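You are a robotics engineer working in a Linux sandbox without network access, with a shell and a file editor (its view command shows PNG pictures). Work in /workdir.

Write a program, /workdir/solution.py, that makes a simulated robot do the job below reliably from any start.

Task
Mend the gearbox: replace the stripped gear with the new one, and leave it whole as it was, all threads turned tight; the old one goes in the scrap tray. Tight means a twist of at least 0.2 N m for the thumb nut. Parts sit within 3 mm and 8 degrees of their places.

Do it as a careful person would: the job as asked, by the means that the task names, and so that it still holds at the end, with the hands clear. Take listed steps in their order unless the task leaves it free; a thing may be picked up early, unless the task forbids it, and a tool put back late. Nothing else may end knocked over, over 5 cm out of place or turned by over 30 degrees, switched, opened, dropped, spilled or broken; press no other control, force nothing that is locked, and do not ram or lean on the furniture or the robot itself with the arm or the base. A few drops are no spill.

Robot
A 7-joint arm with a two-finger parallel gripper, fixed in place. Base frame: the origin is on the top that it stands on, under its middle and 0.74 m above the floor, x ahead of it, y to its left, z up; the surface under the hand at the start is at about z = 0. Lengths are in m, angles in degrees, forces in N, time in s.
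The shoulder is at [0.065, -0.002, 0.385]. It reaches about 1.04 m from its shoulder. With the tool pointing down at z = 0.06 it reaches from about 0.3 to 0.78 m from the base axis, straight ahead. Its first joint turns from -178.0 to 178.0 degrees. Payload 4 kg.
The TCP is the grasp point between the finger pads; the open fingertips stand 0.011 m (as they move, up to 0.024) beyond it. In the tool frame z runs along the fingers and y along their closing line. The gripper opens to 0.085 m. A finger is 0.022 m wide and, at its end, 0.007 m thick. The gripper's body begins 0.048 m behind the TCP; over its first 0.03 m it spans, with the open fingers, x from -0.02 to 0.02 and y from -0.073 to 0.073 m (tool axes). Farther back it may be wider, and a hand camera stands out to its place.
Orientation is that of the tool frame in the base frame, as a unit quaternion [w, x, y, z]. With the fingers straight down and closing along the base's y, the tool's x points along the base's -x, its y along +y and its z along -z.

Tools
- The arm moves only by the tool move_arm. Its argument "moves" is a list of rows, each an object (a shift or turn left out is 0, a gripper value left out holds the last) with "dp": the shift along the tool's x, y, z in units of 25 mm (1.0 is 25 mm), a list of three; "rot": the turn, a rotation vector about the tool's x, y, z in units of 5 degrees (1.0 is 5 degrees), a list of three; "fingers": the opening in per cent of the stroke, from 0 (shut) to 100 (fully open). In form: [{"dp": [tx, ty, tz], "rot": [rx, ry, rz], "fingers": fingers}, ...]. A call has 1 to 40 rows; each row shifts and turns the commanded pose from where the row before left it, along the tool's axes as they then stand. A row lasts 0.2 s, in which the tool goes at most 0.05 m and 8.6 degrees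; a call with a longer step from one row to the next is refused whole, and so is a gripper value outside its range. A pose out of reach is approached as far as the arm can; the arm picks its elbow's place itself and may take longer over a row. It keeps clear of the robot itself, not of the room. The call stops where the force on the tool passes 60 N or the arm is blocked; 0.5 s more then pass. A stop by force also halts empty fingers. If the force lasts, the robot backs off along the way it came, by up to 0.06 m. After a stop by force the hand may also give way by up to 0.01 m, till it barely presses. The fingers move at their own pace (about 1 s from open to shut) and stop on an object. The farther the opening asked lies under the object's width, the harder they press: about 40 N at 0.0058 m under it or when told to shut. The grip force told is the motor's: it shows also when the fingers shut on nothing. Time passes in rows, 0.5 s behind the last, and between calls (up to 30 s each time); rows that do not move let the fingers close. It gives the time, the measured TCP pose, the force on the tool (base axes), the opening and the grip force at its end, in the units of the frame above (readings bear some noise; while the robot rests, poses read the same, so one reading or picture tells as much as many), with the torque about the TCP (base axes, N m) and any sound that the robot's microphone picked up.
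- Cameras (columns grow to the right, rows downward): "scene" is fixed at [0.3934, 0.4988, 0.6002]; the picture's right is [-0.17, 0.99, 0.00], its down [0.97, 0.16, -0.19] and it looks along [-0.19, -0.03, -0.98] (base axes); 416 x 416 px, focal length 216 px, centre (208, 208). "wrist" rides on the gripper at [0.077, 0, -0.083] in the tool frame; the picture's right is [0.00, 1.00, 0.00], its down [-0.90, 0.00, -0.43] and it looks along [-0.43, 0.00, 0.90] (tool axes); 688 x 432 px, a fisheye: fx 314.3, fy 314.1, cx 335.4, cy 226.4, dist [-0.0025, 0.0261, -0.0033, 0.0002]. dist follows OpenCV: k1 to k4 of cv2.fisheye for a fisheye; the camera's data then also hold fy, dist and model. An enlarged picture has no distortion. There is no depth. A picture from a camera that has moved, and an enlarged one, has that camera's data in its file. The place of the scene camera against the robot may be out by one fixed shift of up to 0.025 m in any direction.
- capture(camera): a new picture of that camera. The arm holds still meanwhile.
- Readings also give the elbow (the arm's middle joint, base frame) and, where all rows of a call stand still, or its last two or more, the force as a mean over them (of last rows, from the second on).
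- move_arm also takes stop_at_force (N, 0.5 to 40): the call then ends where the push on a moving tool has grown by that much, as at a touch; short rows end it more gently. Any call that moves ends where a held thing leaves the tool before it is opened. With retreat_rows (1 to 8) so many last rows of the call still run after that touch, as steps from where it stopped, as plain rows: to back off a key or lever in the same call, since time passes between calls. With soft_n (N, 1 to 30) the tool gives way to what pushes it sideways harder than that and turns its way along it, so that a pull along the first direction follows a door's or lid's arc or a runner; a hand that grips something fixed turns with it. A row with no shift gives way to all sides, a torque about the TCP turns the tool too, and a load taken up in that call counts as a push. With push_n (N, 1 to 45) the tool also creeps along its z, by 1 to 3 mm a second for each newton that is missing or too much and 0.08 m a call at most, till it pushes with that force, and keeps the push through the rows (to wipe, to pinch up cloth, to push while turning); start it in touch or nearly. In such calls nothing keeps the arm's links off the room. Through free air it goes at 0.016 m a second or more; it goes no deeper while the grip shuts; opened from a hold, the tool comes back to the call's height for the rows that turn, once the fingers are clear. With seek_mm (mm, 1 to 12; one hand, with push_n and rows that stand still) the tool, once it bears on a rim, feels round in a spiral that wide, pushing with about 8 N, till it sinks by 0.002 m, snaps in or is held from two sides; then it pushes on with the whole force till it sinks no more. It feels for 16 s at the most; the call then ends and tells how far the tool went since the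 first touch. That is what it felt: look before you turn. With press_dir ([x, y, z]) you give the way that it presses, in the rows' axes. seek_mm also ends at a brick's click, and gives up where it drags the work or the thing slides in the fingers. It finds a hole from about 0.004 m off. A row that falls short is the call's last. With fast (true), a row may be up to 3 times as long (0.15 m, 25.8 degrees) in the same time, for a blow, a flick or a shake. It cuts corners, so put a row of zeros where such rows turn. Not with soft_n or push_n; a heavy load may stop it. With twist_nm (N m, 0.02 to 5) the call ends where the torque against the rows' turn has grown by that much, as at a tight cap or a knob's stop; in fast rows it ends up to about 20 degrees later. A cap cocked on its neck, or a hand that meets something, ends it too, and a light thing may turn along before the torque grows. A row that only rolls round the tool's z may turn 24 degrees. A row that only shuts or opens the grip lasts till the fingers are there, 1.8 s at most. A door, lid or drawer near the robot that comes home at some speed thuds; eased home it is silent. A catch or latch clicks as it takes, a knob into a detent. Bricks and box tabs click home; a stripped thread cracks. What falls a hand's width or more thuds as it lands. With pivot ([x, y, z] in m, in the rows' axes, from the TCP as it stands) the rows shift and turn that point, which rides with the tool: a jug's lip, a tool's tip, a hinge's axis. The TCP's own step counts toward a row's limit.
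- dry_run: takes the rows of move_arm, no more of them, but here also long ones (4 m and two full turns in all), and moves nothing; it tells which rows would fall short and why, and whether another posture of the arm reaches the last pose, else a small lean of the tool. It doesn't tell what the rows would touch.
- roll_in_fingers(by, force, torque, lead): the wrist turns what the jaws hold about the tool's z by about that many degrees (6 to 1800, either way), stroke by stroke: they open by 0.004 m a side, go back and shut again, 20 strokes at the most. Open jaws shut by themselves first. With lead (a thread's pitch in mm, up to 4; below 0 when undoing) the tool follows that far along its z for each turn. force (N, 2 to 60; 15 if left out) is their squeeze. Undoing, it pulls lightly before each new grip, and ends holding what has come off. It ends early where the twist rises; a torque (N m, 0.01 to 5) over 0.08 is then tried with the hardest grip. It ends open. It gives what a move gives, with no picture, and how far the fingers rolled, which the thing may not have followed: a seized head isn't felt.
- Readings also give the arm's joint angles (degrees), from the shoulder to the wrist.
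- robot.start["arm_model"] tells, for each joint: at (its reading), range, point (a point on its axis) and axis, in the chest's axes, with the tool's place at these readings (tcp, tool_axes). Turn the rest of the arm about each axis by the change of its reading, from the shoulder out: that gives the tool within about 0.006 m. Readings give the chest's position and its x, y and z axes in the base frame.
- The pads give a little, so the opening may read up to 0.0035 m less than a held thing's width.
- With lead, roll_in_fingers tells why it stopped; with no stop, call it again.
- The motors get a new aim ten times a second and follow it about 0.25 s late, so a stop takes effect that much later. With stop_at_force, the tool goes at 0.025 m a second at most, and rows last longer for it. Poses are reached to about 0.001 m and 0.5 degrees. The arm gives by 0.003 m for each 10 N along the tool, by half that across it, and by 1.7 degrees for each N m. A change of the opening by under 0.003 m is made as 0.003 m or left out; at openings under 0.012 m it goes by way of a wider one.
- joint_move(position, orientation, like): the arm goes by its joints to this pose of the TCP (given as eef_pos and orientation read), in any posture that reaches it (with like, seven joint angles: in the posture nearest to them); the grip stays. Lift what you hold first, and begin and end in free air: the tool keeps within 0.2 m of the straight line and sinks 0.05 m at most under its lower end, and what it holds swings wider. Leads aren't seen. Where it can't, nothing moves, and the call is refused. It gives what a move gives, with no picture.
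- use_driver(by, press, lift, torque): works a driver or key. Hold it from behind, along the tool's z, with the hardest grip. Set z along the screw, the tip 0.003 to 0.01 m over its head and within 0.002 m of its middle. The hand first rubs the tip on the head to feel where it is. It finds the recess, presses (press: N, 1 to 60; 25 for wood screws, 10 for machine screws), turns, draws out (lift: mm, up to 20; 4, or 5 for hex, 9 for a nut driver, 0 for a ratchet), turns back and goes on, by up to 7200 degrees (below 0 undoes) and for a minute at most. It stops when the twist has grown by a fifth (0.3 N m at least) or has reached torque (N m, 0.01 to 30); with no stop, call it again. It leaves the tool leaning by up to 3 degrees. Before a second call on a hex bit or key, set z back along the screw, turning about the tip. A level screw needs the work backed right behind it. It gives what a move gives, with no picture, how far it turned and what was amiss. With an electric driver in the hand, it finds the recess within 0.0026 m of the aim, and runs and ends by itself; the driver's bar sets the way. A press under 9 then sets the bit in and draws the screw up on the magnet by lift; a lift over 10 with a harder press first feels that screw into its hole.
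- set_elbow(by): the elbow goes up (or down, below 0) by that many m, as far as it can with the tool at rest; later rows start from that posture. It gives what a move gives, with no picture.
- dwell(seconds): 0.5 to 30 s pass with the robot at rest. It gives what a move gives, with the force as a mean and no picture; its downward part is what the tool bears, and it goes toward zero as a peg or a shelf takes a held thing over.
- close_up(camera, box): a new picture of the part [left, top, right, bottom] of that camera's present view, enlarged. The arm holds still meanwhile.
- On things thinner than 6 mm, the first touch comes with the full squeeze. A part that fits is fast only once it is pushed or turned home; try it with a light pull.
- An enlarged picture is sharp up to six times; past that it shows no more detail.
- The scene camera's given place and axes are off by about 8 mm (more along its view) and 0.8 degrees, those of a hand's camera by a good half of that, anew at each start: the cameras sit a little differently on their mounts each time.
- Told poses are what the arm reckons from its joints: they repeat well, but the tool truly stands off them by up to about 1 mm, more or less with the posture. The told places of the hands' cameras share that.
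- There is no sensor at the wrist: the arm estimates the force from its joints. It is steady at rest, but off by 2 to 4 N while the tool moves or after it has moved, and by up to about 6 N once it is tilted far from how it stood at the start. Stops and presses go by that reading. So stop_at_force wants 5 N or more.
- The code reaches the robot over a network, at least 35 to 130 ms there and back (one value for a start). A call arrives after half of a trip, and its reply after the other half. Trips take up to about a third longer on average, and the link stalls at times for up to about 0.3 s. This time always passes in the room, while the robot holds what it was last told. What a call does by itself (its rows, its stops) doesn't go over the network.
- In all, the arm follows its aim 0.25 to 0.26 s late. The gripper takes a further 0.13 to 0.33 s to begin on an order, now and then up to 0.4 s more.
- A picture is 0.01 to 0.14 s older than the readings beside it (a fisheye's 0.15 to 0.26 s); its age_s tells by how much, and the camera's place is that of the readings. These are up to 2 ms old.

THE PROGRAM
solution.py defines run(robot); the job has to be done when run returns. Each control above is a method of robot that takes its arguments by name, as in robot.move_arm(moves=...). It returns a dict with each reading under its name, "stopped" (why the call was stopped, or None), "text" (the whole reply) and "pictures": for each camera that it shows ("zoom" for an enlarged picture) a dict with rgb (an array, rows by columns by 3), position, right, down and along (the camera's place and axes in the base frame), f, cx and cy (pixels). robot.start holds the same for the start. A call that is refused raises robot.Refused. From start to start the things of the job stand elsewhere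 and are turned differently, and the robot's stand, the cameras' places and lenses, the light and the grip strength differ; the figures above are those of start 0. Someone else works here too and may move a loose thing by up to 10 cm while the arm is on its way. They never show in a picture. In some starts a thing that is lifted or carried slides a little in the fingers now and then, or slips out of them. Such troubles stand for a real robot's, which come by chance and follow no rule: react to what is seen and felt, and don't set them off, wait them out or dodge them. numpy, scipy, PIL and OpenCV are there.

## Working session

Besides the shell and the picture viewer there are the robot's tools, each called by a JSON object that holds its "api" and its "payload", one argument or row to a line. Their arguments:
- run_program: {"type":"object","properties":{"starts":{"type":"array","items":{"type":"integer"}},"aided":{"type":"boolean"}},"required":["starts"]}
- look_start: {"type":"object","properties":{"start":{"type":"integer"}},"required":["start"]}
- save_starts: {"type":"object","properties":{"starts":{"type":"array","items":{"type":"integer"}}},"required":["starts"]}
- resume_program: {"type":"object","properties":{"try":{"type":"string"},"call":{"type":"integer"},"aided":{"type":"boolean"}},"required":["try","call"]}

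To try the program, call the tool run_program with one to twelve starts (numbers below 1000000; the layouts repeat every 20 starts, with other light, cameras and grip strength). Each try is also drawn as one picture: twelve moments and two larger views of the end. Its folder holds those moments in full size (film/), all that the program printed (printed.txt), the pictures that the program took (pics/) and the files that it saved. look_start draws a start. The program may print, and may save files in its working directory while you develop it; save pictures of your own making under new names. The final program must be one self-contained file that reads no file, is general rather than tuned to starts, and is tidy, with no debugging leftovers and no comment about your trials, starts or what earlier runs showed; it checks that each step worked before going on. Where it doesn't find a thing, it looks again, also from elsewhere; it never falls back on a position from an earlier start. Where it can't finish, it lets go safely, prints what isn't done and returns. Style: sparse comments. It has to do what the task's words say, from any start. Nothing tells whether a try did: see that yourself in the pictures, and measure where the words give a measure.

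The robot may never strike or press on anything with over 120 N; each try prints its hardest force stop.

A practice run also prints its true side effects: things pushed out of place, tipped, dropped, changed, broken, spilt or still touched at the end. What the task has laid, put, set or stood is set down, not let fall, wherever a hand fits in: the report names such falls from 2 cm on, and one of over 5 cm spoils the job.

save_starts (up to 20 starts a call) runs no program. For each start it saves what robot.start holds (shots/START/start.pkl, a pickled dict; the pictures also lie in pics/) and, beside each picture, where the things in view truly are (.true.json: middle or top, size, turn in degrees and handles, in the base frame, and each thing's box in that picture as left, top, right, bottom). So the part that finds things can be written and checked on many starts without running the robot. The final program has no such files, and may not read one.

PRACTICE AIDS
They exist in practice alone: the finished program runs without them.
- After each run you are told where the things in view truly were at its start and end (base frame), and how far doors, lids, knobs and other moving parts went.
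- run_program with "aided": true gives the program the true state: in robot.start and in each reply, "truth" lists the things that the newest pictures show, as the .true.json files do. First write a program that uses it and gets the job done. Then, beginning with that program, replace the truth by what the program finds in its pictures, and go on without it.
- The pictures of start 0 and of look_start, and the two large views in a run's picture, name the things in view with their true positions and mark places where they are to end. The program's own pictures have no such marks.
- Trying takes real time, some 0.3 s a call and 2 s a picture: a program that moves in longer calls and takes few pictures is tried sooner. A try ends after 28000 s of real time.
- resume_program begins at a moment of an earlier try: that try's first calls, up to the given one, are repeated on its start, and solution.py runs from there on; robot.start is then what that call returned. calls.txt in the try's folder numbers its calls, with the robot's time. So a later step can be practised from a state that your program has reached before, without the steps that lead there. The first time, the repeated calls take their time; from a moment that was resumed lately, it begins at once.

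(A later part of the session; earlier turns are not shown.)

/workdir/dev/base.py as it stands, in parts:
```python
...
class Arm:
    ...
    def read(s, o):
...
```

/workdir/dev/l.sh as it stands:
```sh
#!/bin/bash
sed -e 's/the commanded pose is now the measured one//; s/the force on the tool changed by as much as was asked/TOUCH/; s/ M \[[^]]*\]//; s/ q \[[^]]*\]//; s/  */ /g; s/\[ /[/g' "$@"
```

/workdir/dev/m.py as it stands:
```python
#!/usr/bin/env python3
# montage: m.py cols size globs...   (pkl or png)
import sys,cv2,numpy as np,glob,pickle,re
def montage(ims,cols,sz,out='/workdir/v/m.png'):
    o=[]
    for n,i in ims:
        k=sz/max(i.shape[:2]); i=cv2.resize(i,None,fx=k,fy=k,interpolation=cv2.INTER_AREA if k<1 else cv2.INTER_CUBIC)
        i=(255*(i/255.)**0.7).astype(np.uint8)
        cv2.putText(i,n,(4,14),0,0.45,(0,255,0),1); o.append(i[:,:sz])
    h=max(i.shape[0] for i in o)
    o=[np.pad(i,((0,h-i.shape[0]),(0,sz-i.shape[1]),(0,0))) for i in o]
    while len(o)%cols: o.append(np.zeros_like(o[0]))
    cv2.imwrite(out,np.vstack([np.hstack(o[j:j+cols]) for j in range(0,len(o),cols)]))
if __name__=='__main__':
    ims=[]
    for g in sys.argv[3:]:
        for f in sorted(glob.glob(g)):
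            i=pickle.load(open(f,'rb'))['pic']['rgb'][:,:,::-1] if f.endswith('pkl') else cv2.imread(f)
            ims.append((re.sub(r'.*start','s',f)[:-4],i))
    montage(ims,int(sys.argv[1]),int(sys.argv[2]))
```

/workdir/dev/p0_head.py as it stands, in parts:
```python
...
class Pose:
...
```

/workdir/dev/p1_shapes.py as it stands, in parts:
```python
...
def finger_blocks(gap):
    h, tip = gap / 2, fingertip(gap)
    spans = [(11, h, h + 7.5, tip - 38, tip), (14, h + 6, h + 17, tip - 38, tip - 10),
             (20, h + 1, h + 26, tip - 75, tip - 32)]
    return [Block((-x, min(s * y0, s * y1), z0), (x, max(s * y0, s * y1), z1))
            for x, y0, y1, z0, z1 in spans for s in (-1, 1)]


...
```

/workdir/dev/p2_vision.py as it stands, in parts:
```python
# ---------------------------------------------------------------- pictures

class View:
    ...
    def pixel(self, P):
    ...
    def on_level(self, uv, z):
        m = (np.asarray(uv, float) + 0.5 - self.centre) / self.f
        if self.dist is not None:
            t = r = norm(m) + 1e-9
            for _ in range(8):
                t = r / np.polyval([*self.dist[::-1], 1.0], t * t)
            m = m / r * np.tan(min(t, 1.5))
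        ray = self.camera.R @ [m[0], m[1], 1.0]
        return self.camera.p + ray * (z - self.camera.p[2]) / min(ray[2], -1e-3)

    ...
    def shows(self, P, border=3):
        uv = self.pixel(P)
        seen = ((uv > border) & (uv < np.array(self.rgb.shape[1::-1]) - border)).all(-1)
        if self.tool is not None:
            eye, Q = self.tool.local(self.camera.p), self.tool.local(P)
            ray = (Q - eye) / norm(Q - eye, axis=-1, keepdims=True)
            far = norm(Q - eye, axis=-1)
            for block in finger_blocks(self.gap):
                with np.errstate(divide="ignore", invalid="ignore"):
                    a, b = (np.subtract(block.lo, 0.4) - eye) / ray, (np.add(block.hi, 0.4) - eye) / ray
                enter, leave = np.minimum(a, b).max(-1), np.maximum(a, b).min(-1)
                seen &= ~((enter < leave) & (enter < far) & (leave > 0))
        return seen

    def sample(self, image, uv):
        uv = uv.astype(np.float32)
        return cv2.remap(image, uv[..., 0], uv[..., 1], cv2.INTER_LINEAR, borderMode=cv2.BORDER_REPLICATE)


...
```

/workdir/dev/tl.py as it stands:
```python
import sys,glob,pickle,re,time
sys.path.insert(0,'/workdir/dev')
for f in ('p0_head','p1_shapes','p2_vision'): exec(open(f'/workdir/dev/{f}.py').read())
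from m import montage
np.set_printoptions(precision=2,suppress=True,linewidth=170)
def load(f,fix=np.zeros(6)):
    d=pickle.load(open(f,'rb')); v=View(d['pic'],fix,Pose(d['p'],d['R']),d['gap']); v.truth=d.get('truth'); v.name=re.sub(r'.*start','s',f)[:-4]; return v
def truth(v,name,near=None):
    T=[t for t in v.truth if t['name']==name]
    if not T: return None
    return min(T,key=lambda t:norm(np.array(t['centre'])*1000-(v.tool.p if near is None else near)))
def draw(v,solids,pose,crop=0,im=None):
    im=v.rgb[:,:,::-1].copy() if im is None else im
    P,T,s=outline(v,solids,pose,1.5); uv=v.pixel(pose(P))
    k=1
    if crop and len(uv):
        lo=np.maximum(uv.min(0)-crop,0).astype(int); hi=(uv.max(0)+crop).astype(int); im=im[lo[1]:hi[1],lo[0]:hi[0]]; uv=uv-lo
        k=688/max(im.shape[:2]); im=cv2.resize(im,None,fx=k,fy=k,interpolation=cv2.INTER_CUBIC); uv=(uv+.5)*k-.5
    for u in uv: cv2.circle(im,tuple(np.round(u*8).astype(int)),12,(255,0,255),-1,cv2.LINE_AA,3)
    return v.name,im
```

View /workdir/v/m.png

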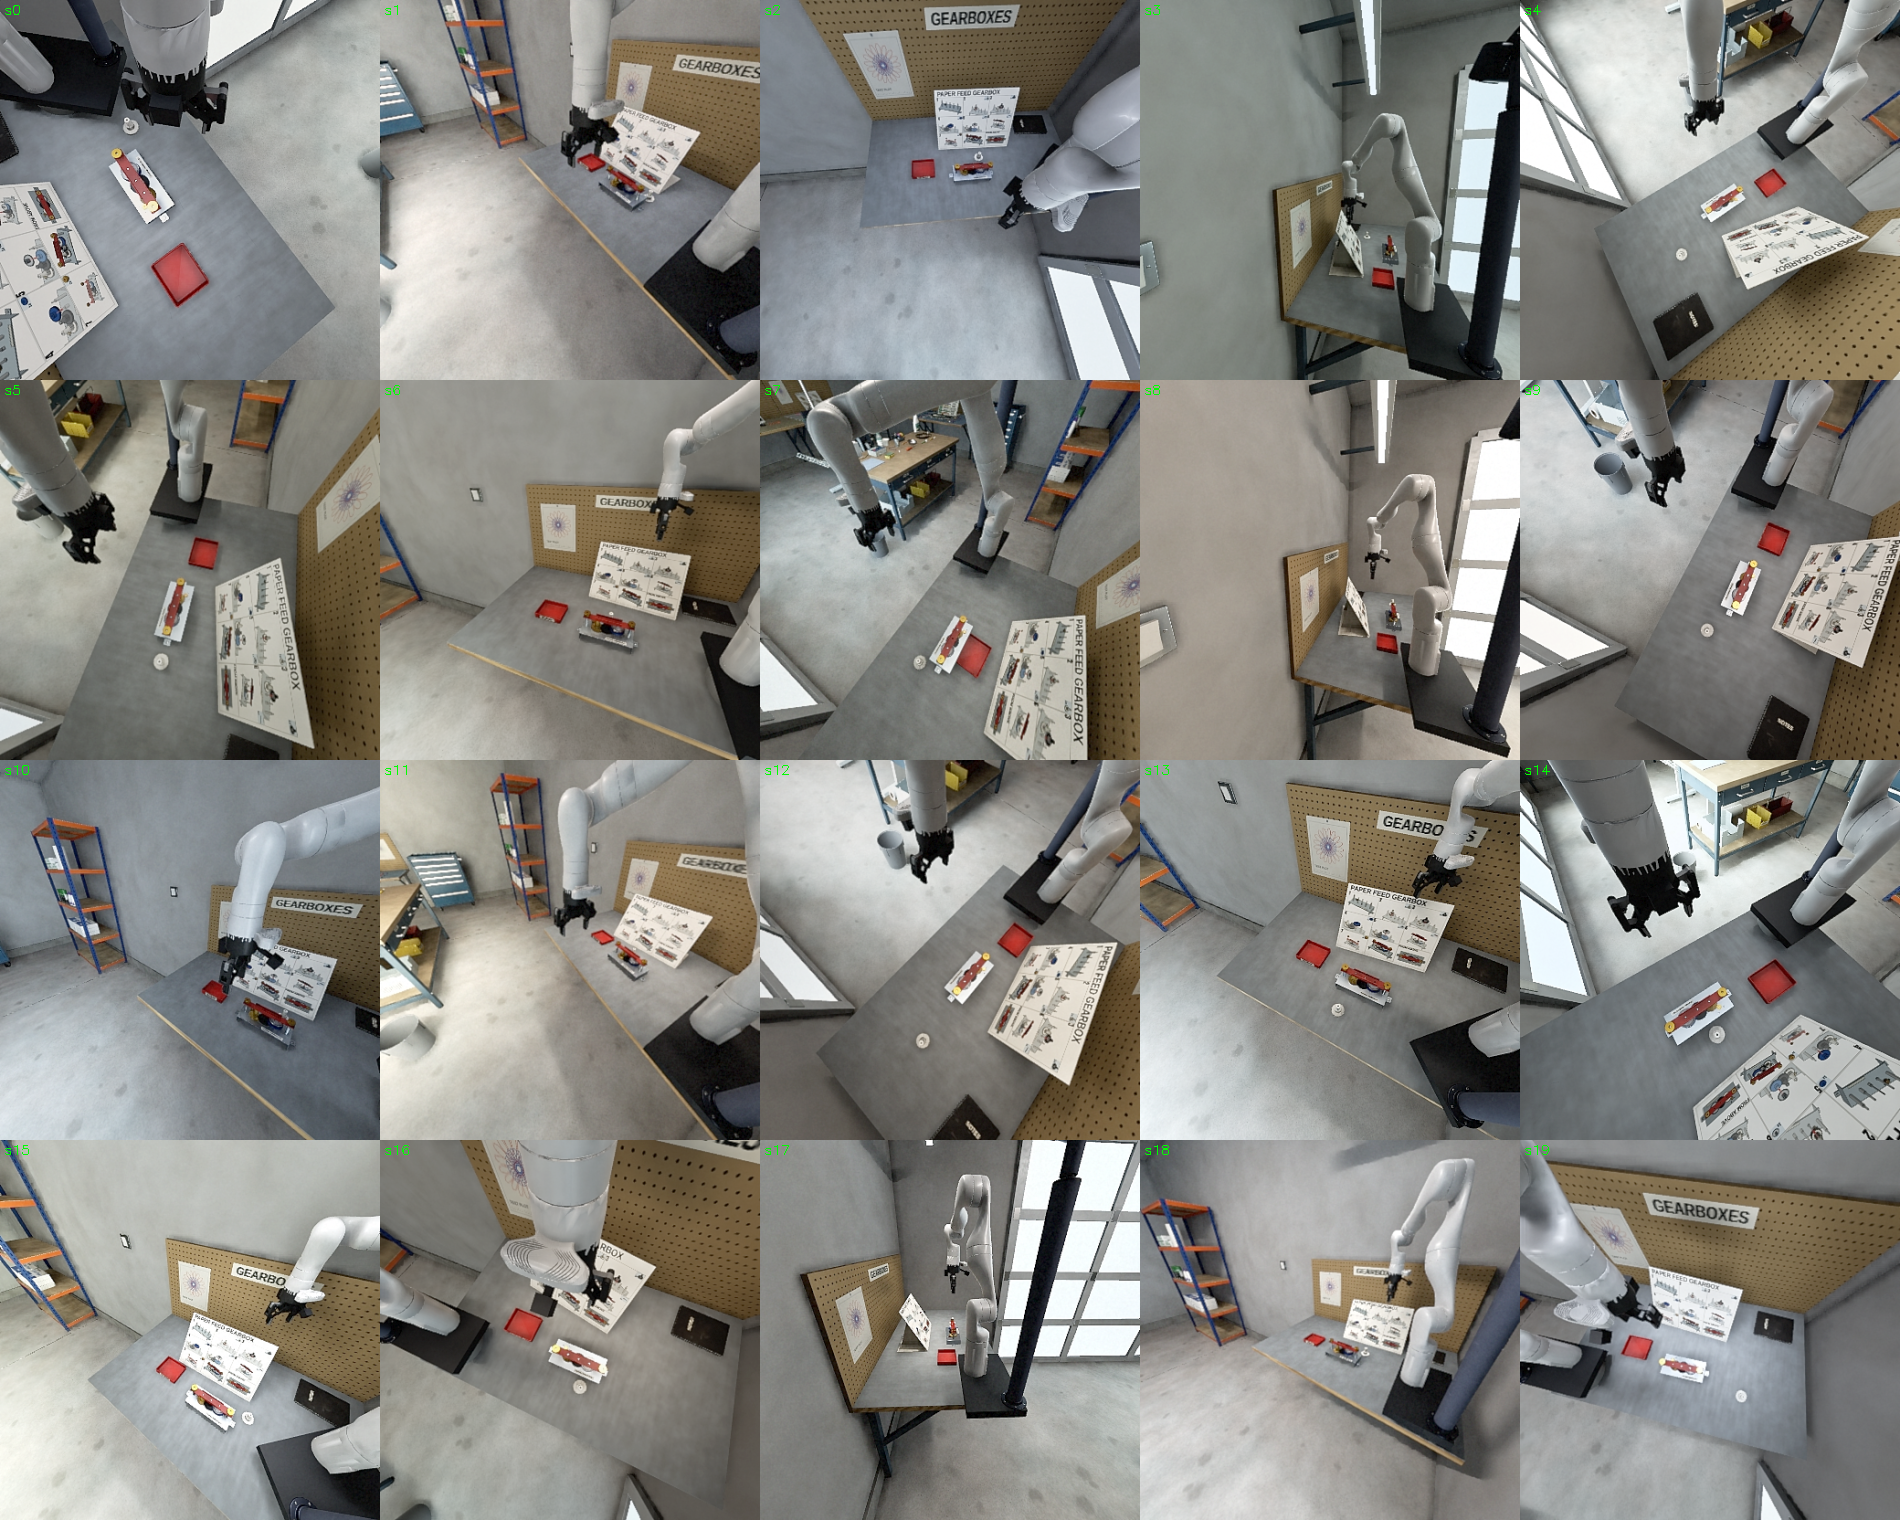

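```bash
cd /workdir/dev; python3 - <<'EOF'
import pickle
d=pickle.load(open('/workdir/shots/3/start.pkl','rb'))
print(d.keys()); print(d['arm_model']); print({k:v for k,v in d['pictures']['wrist'].items() if k!='rgb'})
s=open('p1_shapes.py').read()
s=s.replace('''             (20, h + 1, h + 26, tip - 75, tip - 32)]''','''             (20, h + 1, h + 26, tip - 75, tip - 32), (22, 0, 73, -90, -46)]''')
open('p1_shapes.py','w').write(s)
s=open('p2_vision.py').read()
s=s.replace('''        if self.tool is not None:
            eye, Q''','''        if self.dist is not None:
            seen &= norm(uv - self.centre, axis=-1) < 0.47 * self.rgb.shape[1]
        if self.tool is not None:
            eye, Q''')
open('p2_vision.py','w').write(s)
EOF
cat > t5.py <<'EOF'
from tl import *
FIX=pickle.load(open('fix.pkl','rb'))
ims=[]
for s in (0,7,10,13):
    v=load(glob.glob(f'/workdir/runs/009_start{s}/*survey2.pkl')[0],FIX[s][0]); B=Pose(*FIX[s][1:])
    g=np.arange(-400,400,2.5); X,Y=np.meshgrid(g,g[::-1][30:-30]); P=B(np.stack([X,Y,0*X+5],-1))
    seen=v.shows(P); uv=v.pixel(P); d=v.sample(v.log,uv); d=d-np.median(d[seen&(np.hypot(X,Y)<250)],0)
    L=d.mean(2); ref=(cv2.medianBlur(np.clip(L*80*seen+128,0,255).astype(np.uint8),51)-128.)/80
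    b=cv2.GaussianBlur(v.log,(0,0),.8); e=np.sqrt((cv2.Sobel(b,5,1,0)**2+cv2.Sobel(b,5,0,1)**2).mean(2))/4; e=v.sample(e,uv)
    u=lambda a:(np.clip(a,0,1)*255*(seen[...,None] if a.ndim==3 else seen)).astype(np.uint8)
    ims+=[(f's{s}',v.sample(v.rgb,uv)[:,:,::-1]*seen[...,None]),
      ('chroma',u(np.stack([d[...,2]-d[...,0],np.minimum(d[...,0],d[...,1])-d[...,2],d[...,0]-d[...,1]],-1))),
      ('light',u(np.stack([ref-L,L-ref,L-ref],-1))),('edge',cv2.applyColorMap(u(e/0.2),cv2.COLORMAP_JET))]
montage(ims,4,470)
EOF
python3 t5.py
```

```text
dict_keys(['stopped', 'text', 't', 'eef_pos', 'orientation', 'ft_force', 'moment', 'opening', 'gripper_force', 'joint angles', 'elbow', 'chest position', 'chest axes', 'pictures', 'arm_model'])
{'at': [-41.57, 23.58, 5.02, 98.85, -2.39, 57.62, -132.53], 'range': [[-175.0, 175.0], [-126.0, 126.0], [-175.0, 175.0], [2.0, 145.0], [-175.0, 175.0], [-117.0, 117.0], [-175.0, 175.0]], 'point': [[0.06, 0.0, -0.1283], [0.0564, -0.004, 0.0], [0.1152, -0.0646, 0.1928], [0.1827, -0.1161, 0.3854], [0.3065, -0.2414, 0.2737], [0.3671, -0.3072, 0.2171], [0.3674, -0.3071, 0.0496]], 'axis': [[0.0, 0.0, 1.0], [0.6635, 0.7482, 0.0], [-0.2993, 0.2654, -0.9165], [0.7209, 0.6922, -0.035], [-0.5716, 0.6223, 0.5348], [0.7366, 0.6763, 0.0003], [-0.0008, 0.0004, 1.0]], 'slides': [False, False, False, False, False, False, False], 'tcp': [0.3675, -0.3072, -0.0924], 'tool_axes': [[-1.0, -0.0003, -0.0008], [-0.0003, 1.0, -0.0004], [0.0008, -0.0004, -1.0]]}
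{'position': array([ 0.2904, -0.3076,  0.3749]), 'right': array([-1.1e-03,  1.0e+00, -8.0e-04]), 'down': array([0.9023, 0.0014, 0.4313]), 'along': array([ 4.313e-01, -2.000e-04, -9.023e-01]), 'f': 314.3, 'cx': 335.4, 'cy': 226.4, 'fy': 314.1, 'dist': array([-0.0025,  0.0261, -0.0033,  0.0002]), 'model': 'fisheye', 'age_s': 0.169}
```

View /workdir/v/m.png

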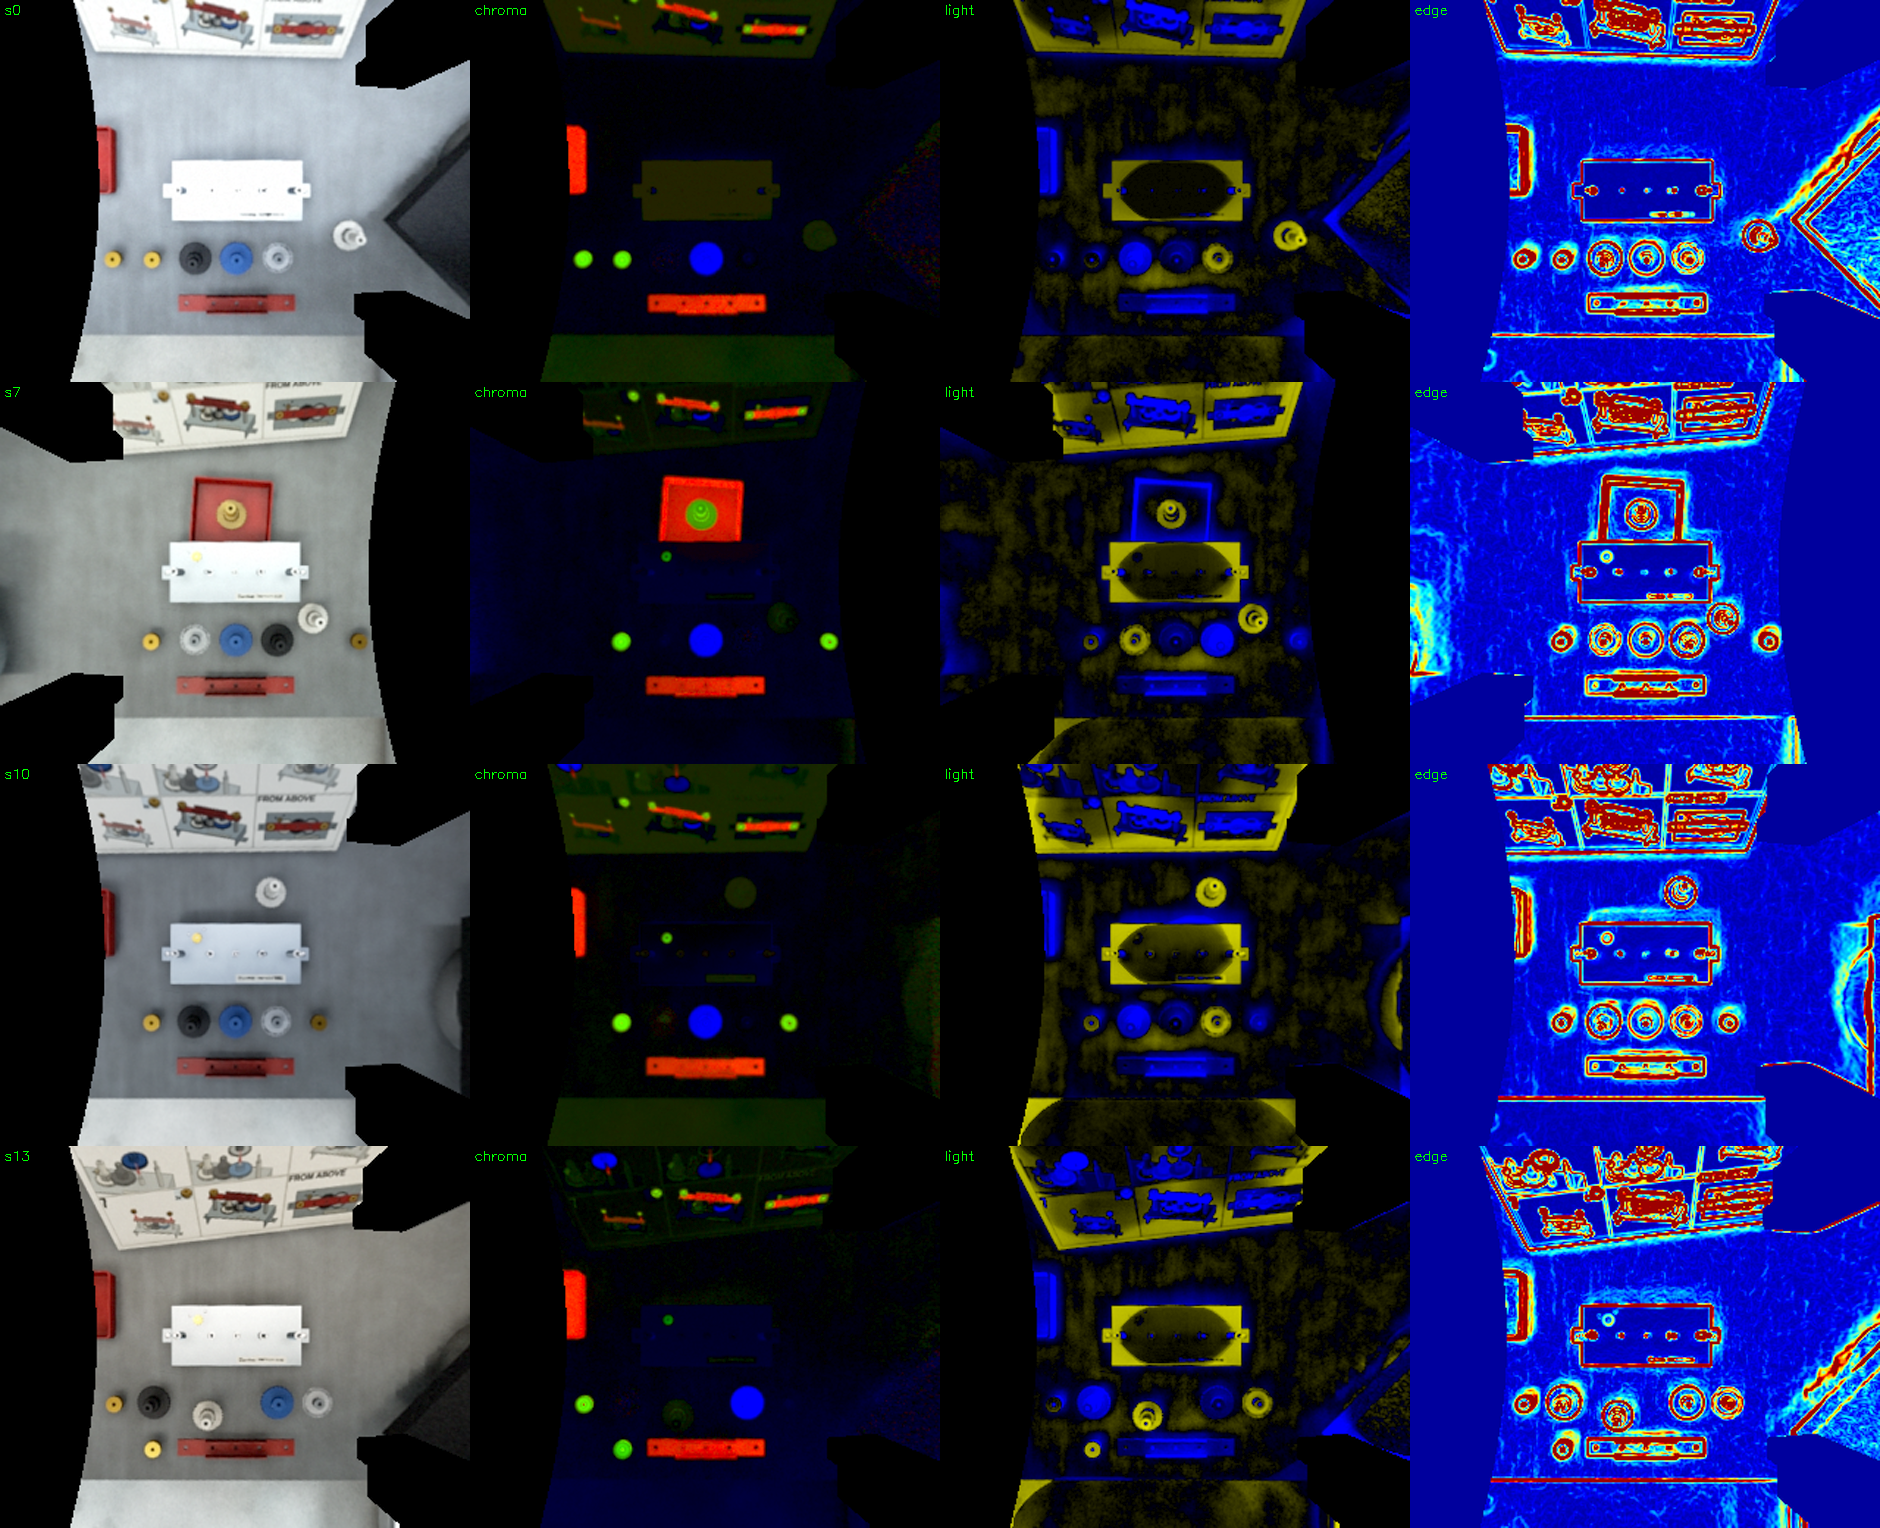

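```bash
cd /workdir
for s in 10 12; do grep -A1 -E ' in [0-9]+ |TIGHT' runs/009_start$s/log.txt | grep -v '^--' | sed -E "s/.*'centre': \[[^]]*, ([0-9.]+)\].*'yaw': ([-0-9.]+).*\}/   nut z \1 yaw \2/; s/tilt \[[^]]*\]//; s/the commanded pose is now the measured one//; s/  +/ /g" | paste - - | cut -c1-260 | tail -n 20 | grep -E ' in (0|5|6|7|8|9) |rolled'; done
```

```text
421.9 in 0 p [535.3 -76.4 121.6] F [-3.5, -2.2, 2.6] M [0.06, -0.15, 0.01] gap 26.9 36.7 q [ 22 55 54 100 -55 54 -104] 	 nut z 0.103 yaw 40.0
476.9 in 5 p [536.2 -76. 117.6] F [-0.9, 1.4, 2.0] M [-0.11, 0.06, 0.09] gap 26.9 37.3 q [ 22 55 53 100 -55 53 -103] 	 nut z 0.099 yaw 31.0
487.9 in 6 p [536.3 -75.9 116.7] F [0.4, -0.7, 0.7] M [0.1, 0.12, 0.02] gap 26.9 36.8 q [ 23 56 54 100 -57 54 -103] 	 nut z 0.098 yaw 101.0
497.1 in 7 p [536.8 -76.4 116.6] F [2.3, -0.3, 1.4] M [-0.27, 0.19, -0.13] gap 26.9 36.7 q [-9 45 0 99 0 35 -9] stopped in row 10: the torque grew by the amount asked; ['stopped in row 10: the torque grew by the amount asked; the commanded pose is now the meas
 nut z 0.097 yaw -57.0 0]]; fingers rolled: 17.0; strokes: 2; stopped: the twist at the wrist rose to the torque asked for	510.3 go [536.7 -76.6 156.5] p [536.6 -76.6 156.9] F [1.5, -0.3, 1.0] M [0.08, 0.09, 0.02] gap 39.1 0.0 q [ -5 40 6 98 -6 40 -23] 
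531.2 in 0 p [364.1 -76. 121.5] F [0.8, -0.8, 0.1] M [0.06, 0.35, -0.03] gap 26.9 36.6 q [ 22 43 52 132 -65 37 -83] 	 nut z 0.103 yaw 40.0
582.2 in 5 p [364.3 -76.1 117.5] F [-1.7, 2.5, 1.4] M [0.02, -0.05, 0.01] gap 26.9 36.6 q [ 20 42 48 133 -66 34 -82] 	 nut z 0.099 yaw 29.0
593.8 in 6 p [364.7 -75.8 116.1] F [0.6, 1.2, 2.2] M [0.27, 0.01, -0.04] gap 26.9 37.1 q [ 20 43 48 133 -66 34 -82] 	 nut z 0.098 yaw 99.0
603.2 in 7 p [363.8 -76.1 116.4] F [0.3, 0.3, 1.8] M [0.11, 0.12, -0.05] gap 26.9 36.6 q [-13 34 1 131 -3 13 2] stopped in row 9: the torque grew by the amount asked; ['stopped in row 9: the torque grew by the amount asked; the commanded pose is now the measur
 nut z 0.097 yaw -60.0 0]]; fingers rolled: 360.0; strokes: 7	669.0 go [364. -75.9 156.9] p [364.1 -75.6 156.6] F [0.1, 0.4, 2.2] M [-0.12, 0.0, 0.0] gap 39.4 0.1 q [-45 35 -43 129 48 32 118] 
441.2 in 0 p [ 26. -414.2 121.3] F [0.1, 0.1, 0.0] M [0.0, 0.1, 0.01] gap 26.7 46.3 q [ -82 40 17 113 -22 29 -128] 	 nut z 0.103 yaw 130.0
499.1 in 5 p [ 25.9 -414.1 117.6] F [-2.9, 0.2, 1.1] M [0.16, -0.05, -0.07] gap 26.7 47.3 q [-61 50 51 114 -56 45 -98] 	 nut z 0.099 yaw 121.0
509.5 in 6 p [ 25.9 -414.1 116.7] F [-1.0, 1.1, 0.3] M [-0.09, 0.01, 0.05] gap 26.7 46.4 q [-60 50 52 114 -58 46 -96] 	 nut z 0.098 yaw -170.0
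517.1 in 7 p [ 25.7 -413.9 116.7] F [0.8, -2.4, 2.0] M [0.25, 0.57, -0.02] gap 26.7 47.2 q [-113 44 -27 112 36 32 67] stopped in row 5: the torque grew by the amount asked; ['stopped in row 5: the torque grew by the amount asked; the commanded pose is now the 
 nut z 0.097 yaw 29.0 0]]; fingers rolled: 360.0; strokes: 6	563.6 go [ 25.3 -413.2 156.3] p [ 25.4 -413.6 156.6] F [0.1, -2.6, 1.2] M [0.49, 0.2, 0.08] gap 39.6 0.1 q [ -59 46 55 112 -51 50 -103] 
589.1 in 0 p [ 25.5 -585. 121.8] F [-3.3, 4.5, 0.9] M [-0.07, 0.04, -0.04] gap 26.7 47.1 q [ -66 65 57 76 -56 68 -114] 	 nut z 0.103 yaw 127.0
653.5 in 5 p [ 25.9 -586.3 117.7] F [-2.5, -0.7, 1.1] M [0.35, -0.29, 0.13] gap 26.7 46.4 q [ -68 64 52 76 -52 65 -116] 	 nut z 0.099 yaw 116.0
666.2 in 6 p [ 26. -586.1 117.1] F [-0.9, 0.9, 1.5] M [-0.05, 0.01, -0.09] gap 26.7 47.0 q [ -67 65 55 76 -55 66 -115] 	 nut z 0.098 yaw -173.0
676.9 in 7 p [ 26. -586.2 116.3] F [-1.7, 0.8, 0.5] M [0.01, -0.14, -0.13] gap 26.7 47.1 q [-91 54 3 74 -3 50 -16] stopped in row 10: the torque grew by the amount asked; ['stopped in row 10: the torque grew by the amount asked; the commanded pose is now the m
 nut z 0.097 yaw 32.0 0]]; fingers rolled: 11.0; strokes: 2; stopped: the twist at the wrist rose to the torque asked for	690.0 go [ 25.7 -586.4 156.2] p [ 26. -585.6 156.1] F [-1.1, -0.3, -0.4] M [0.19, -0.09, 0.01] gap 39.3 0.1 q [-89 51 9 74 -9 54 -31] 
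```

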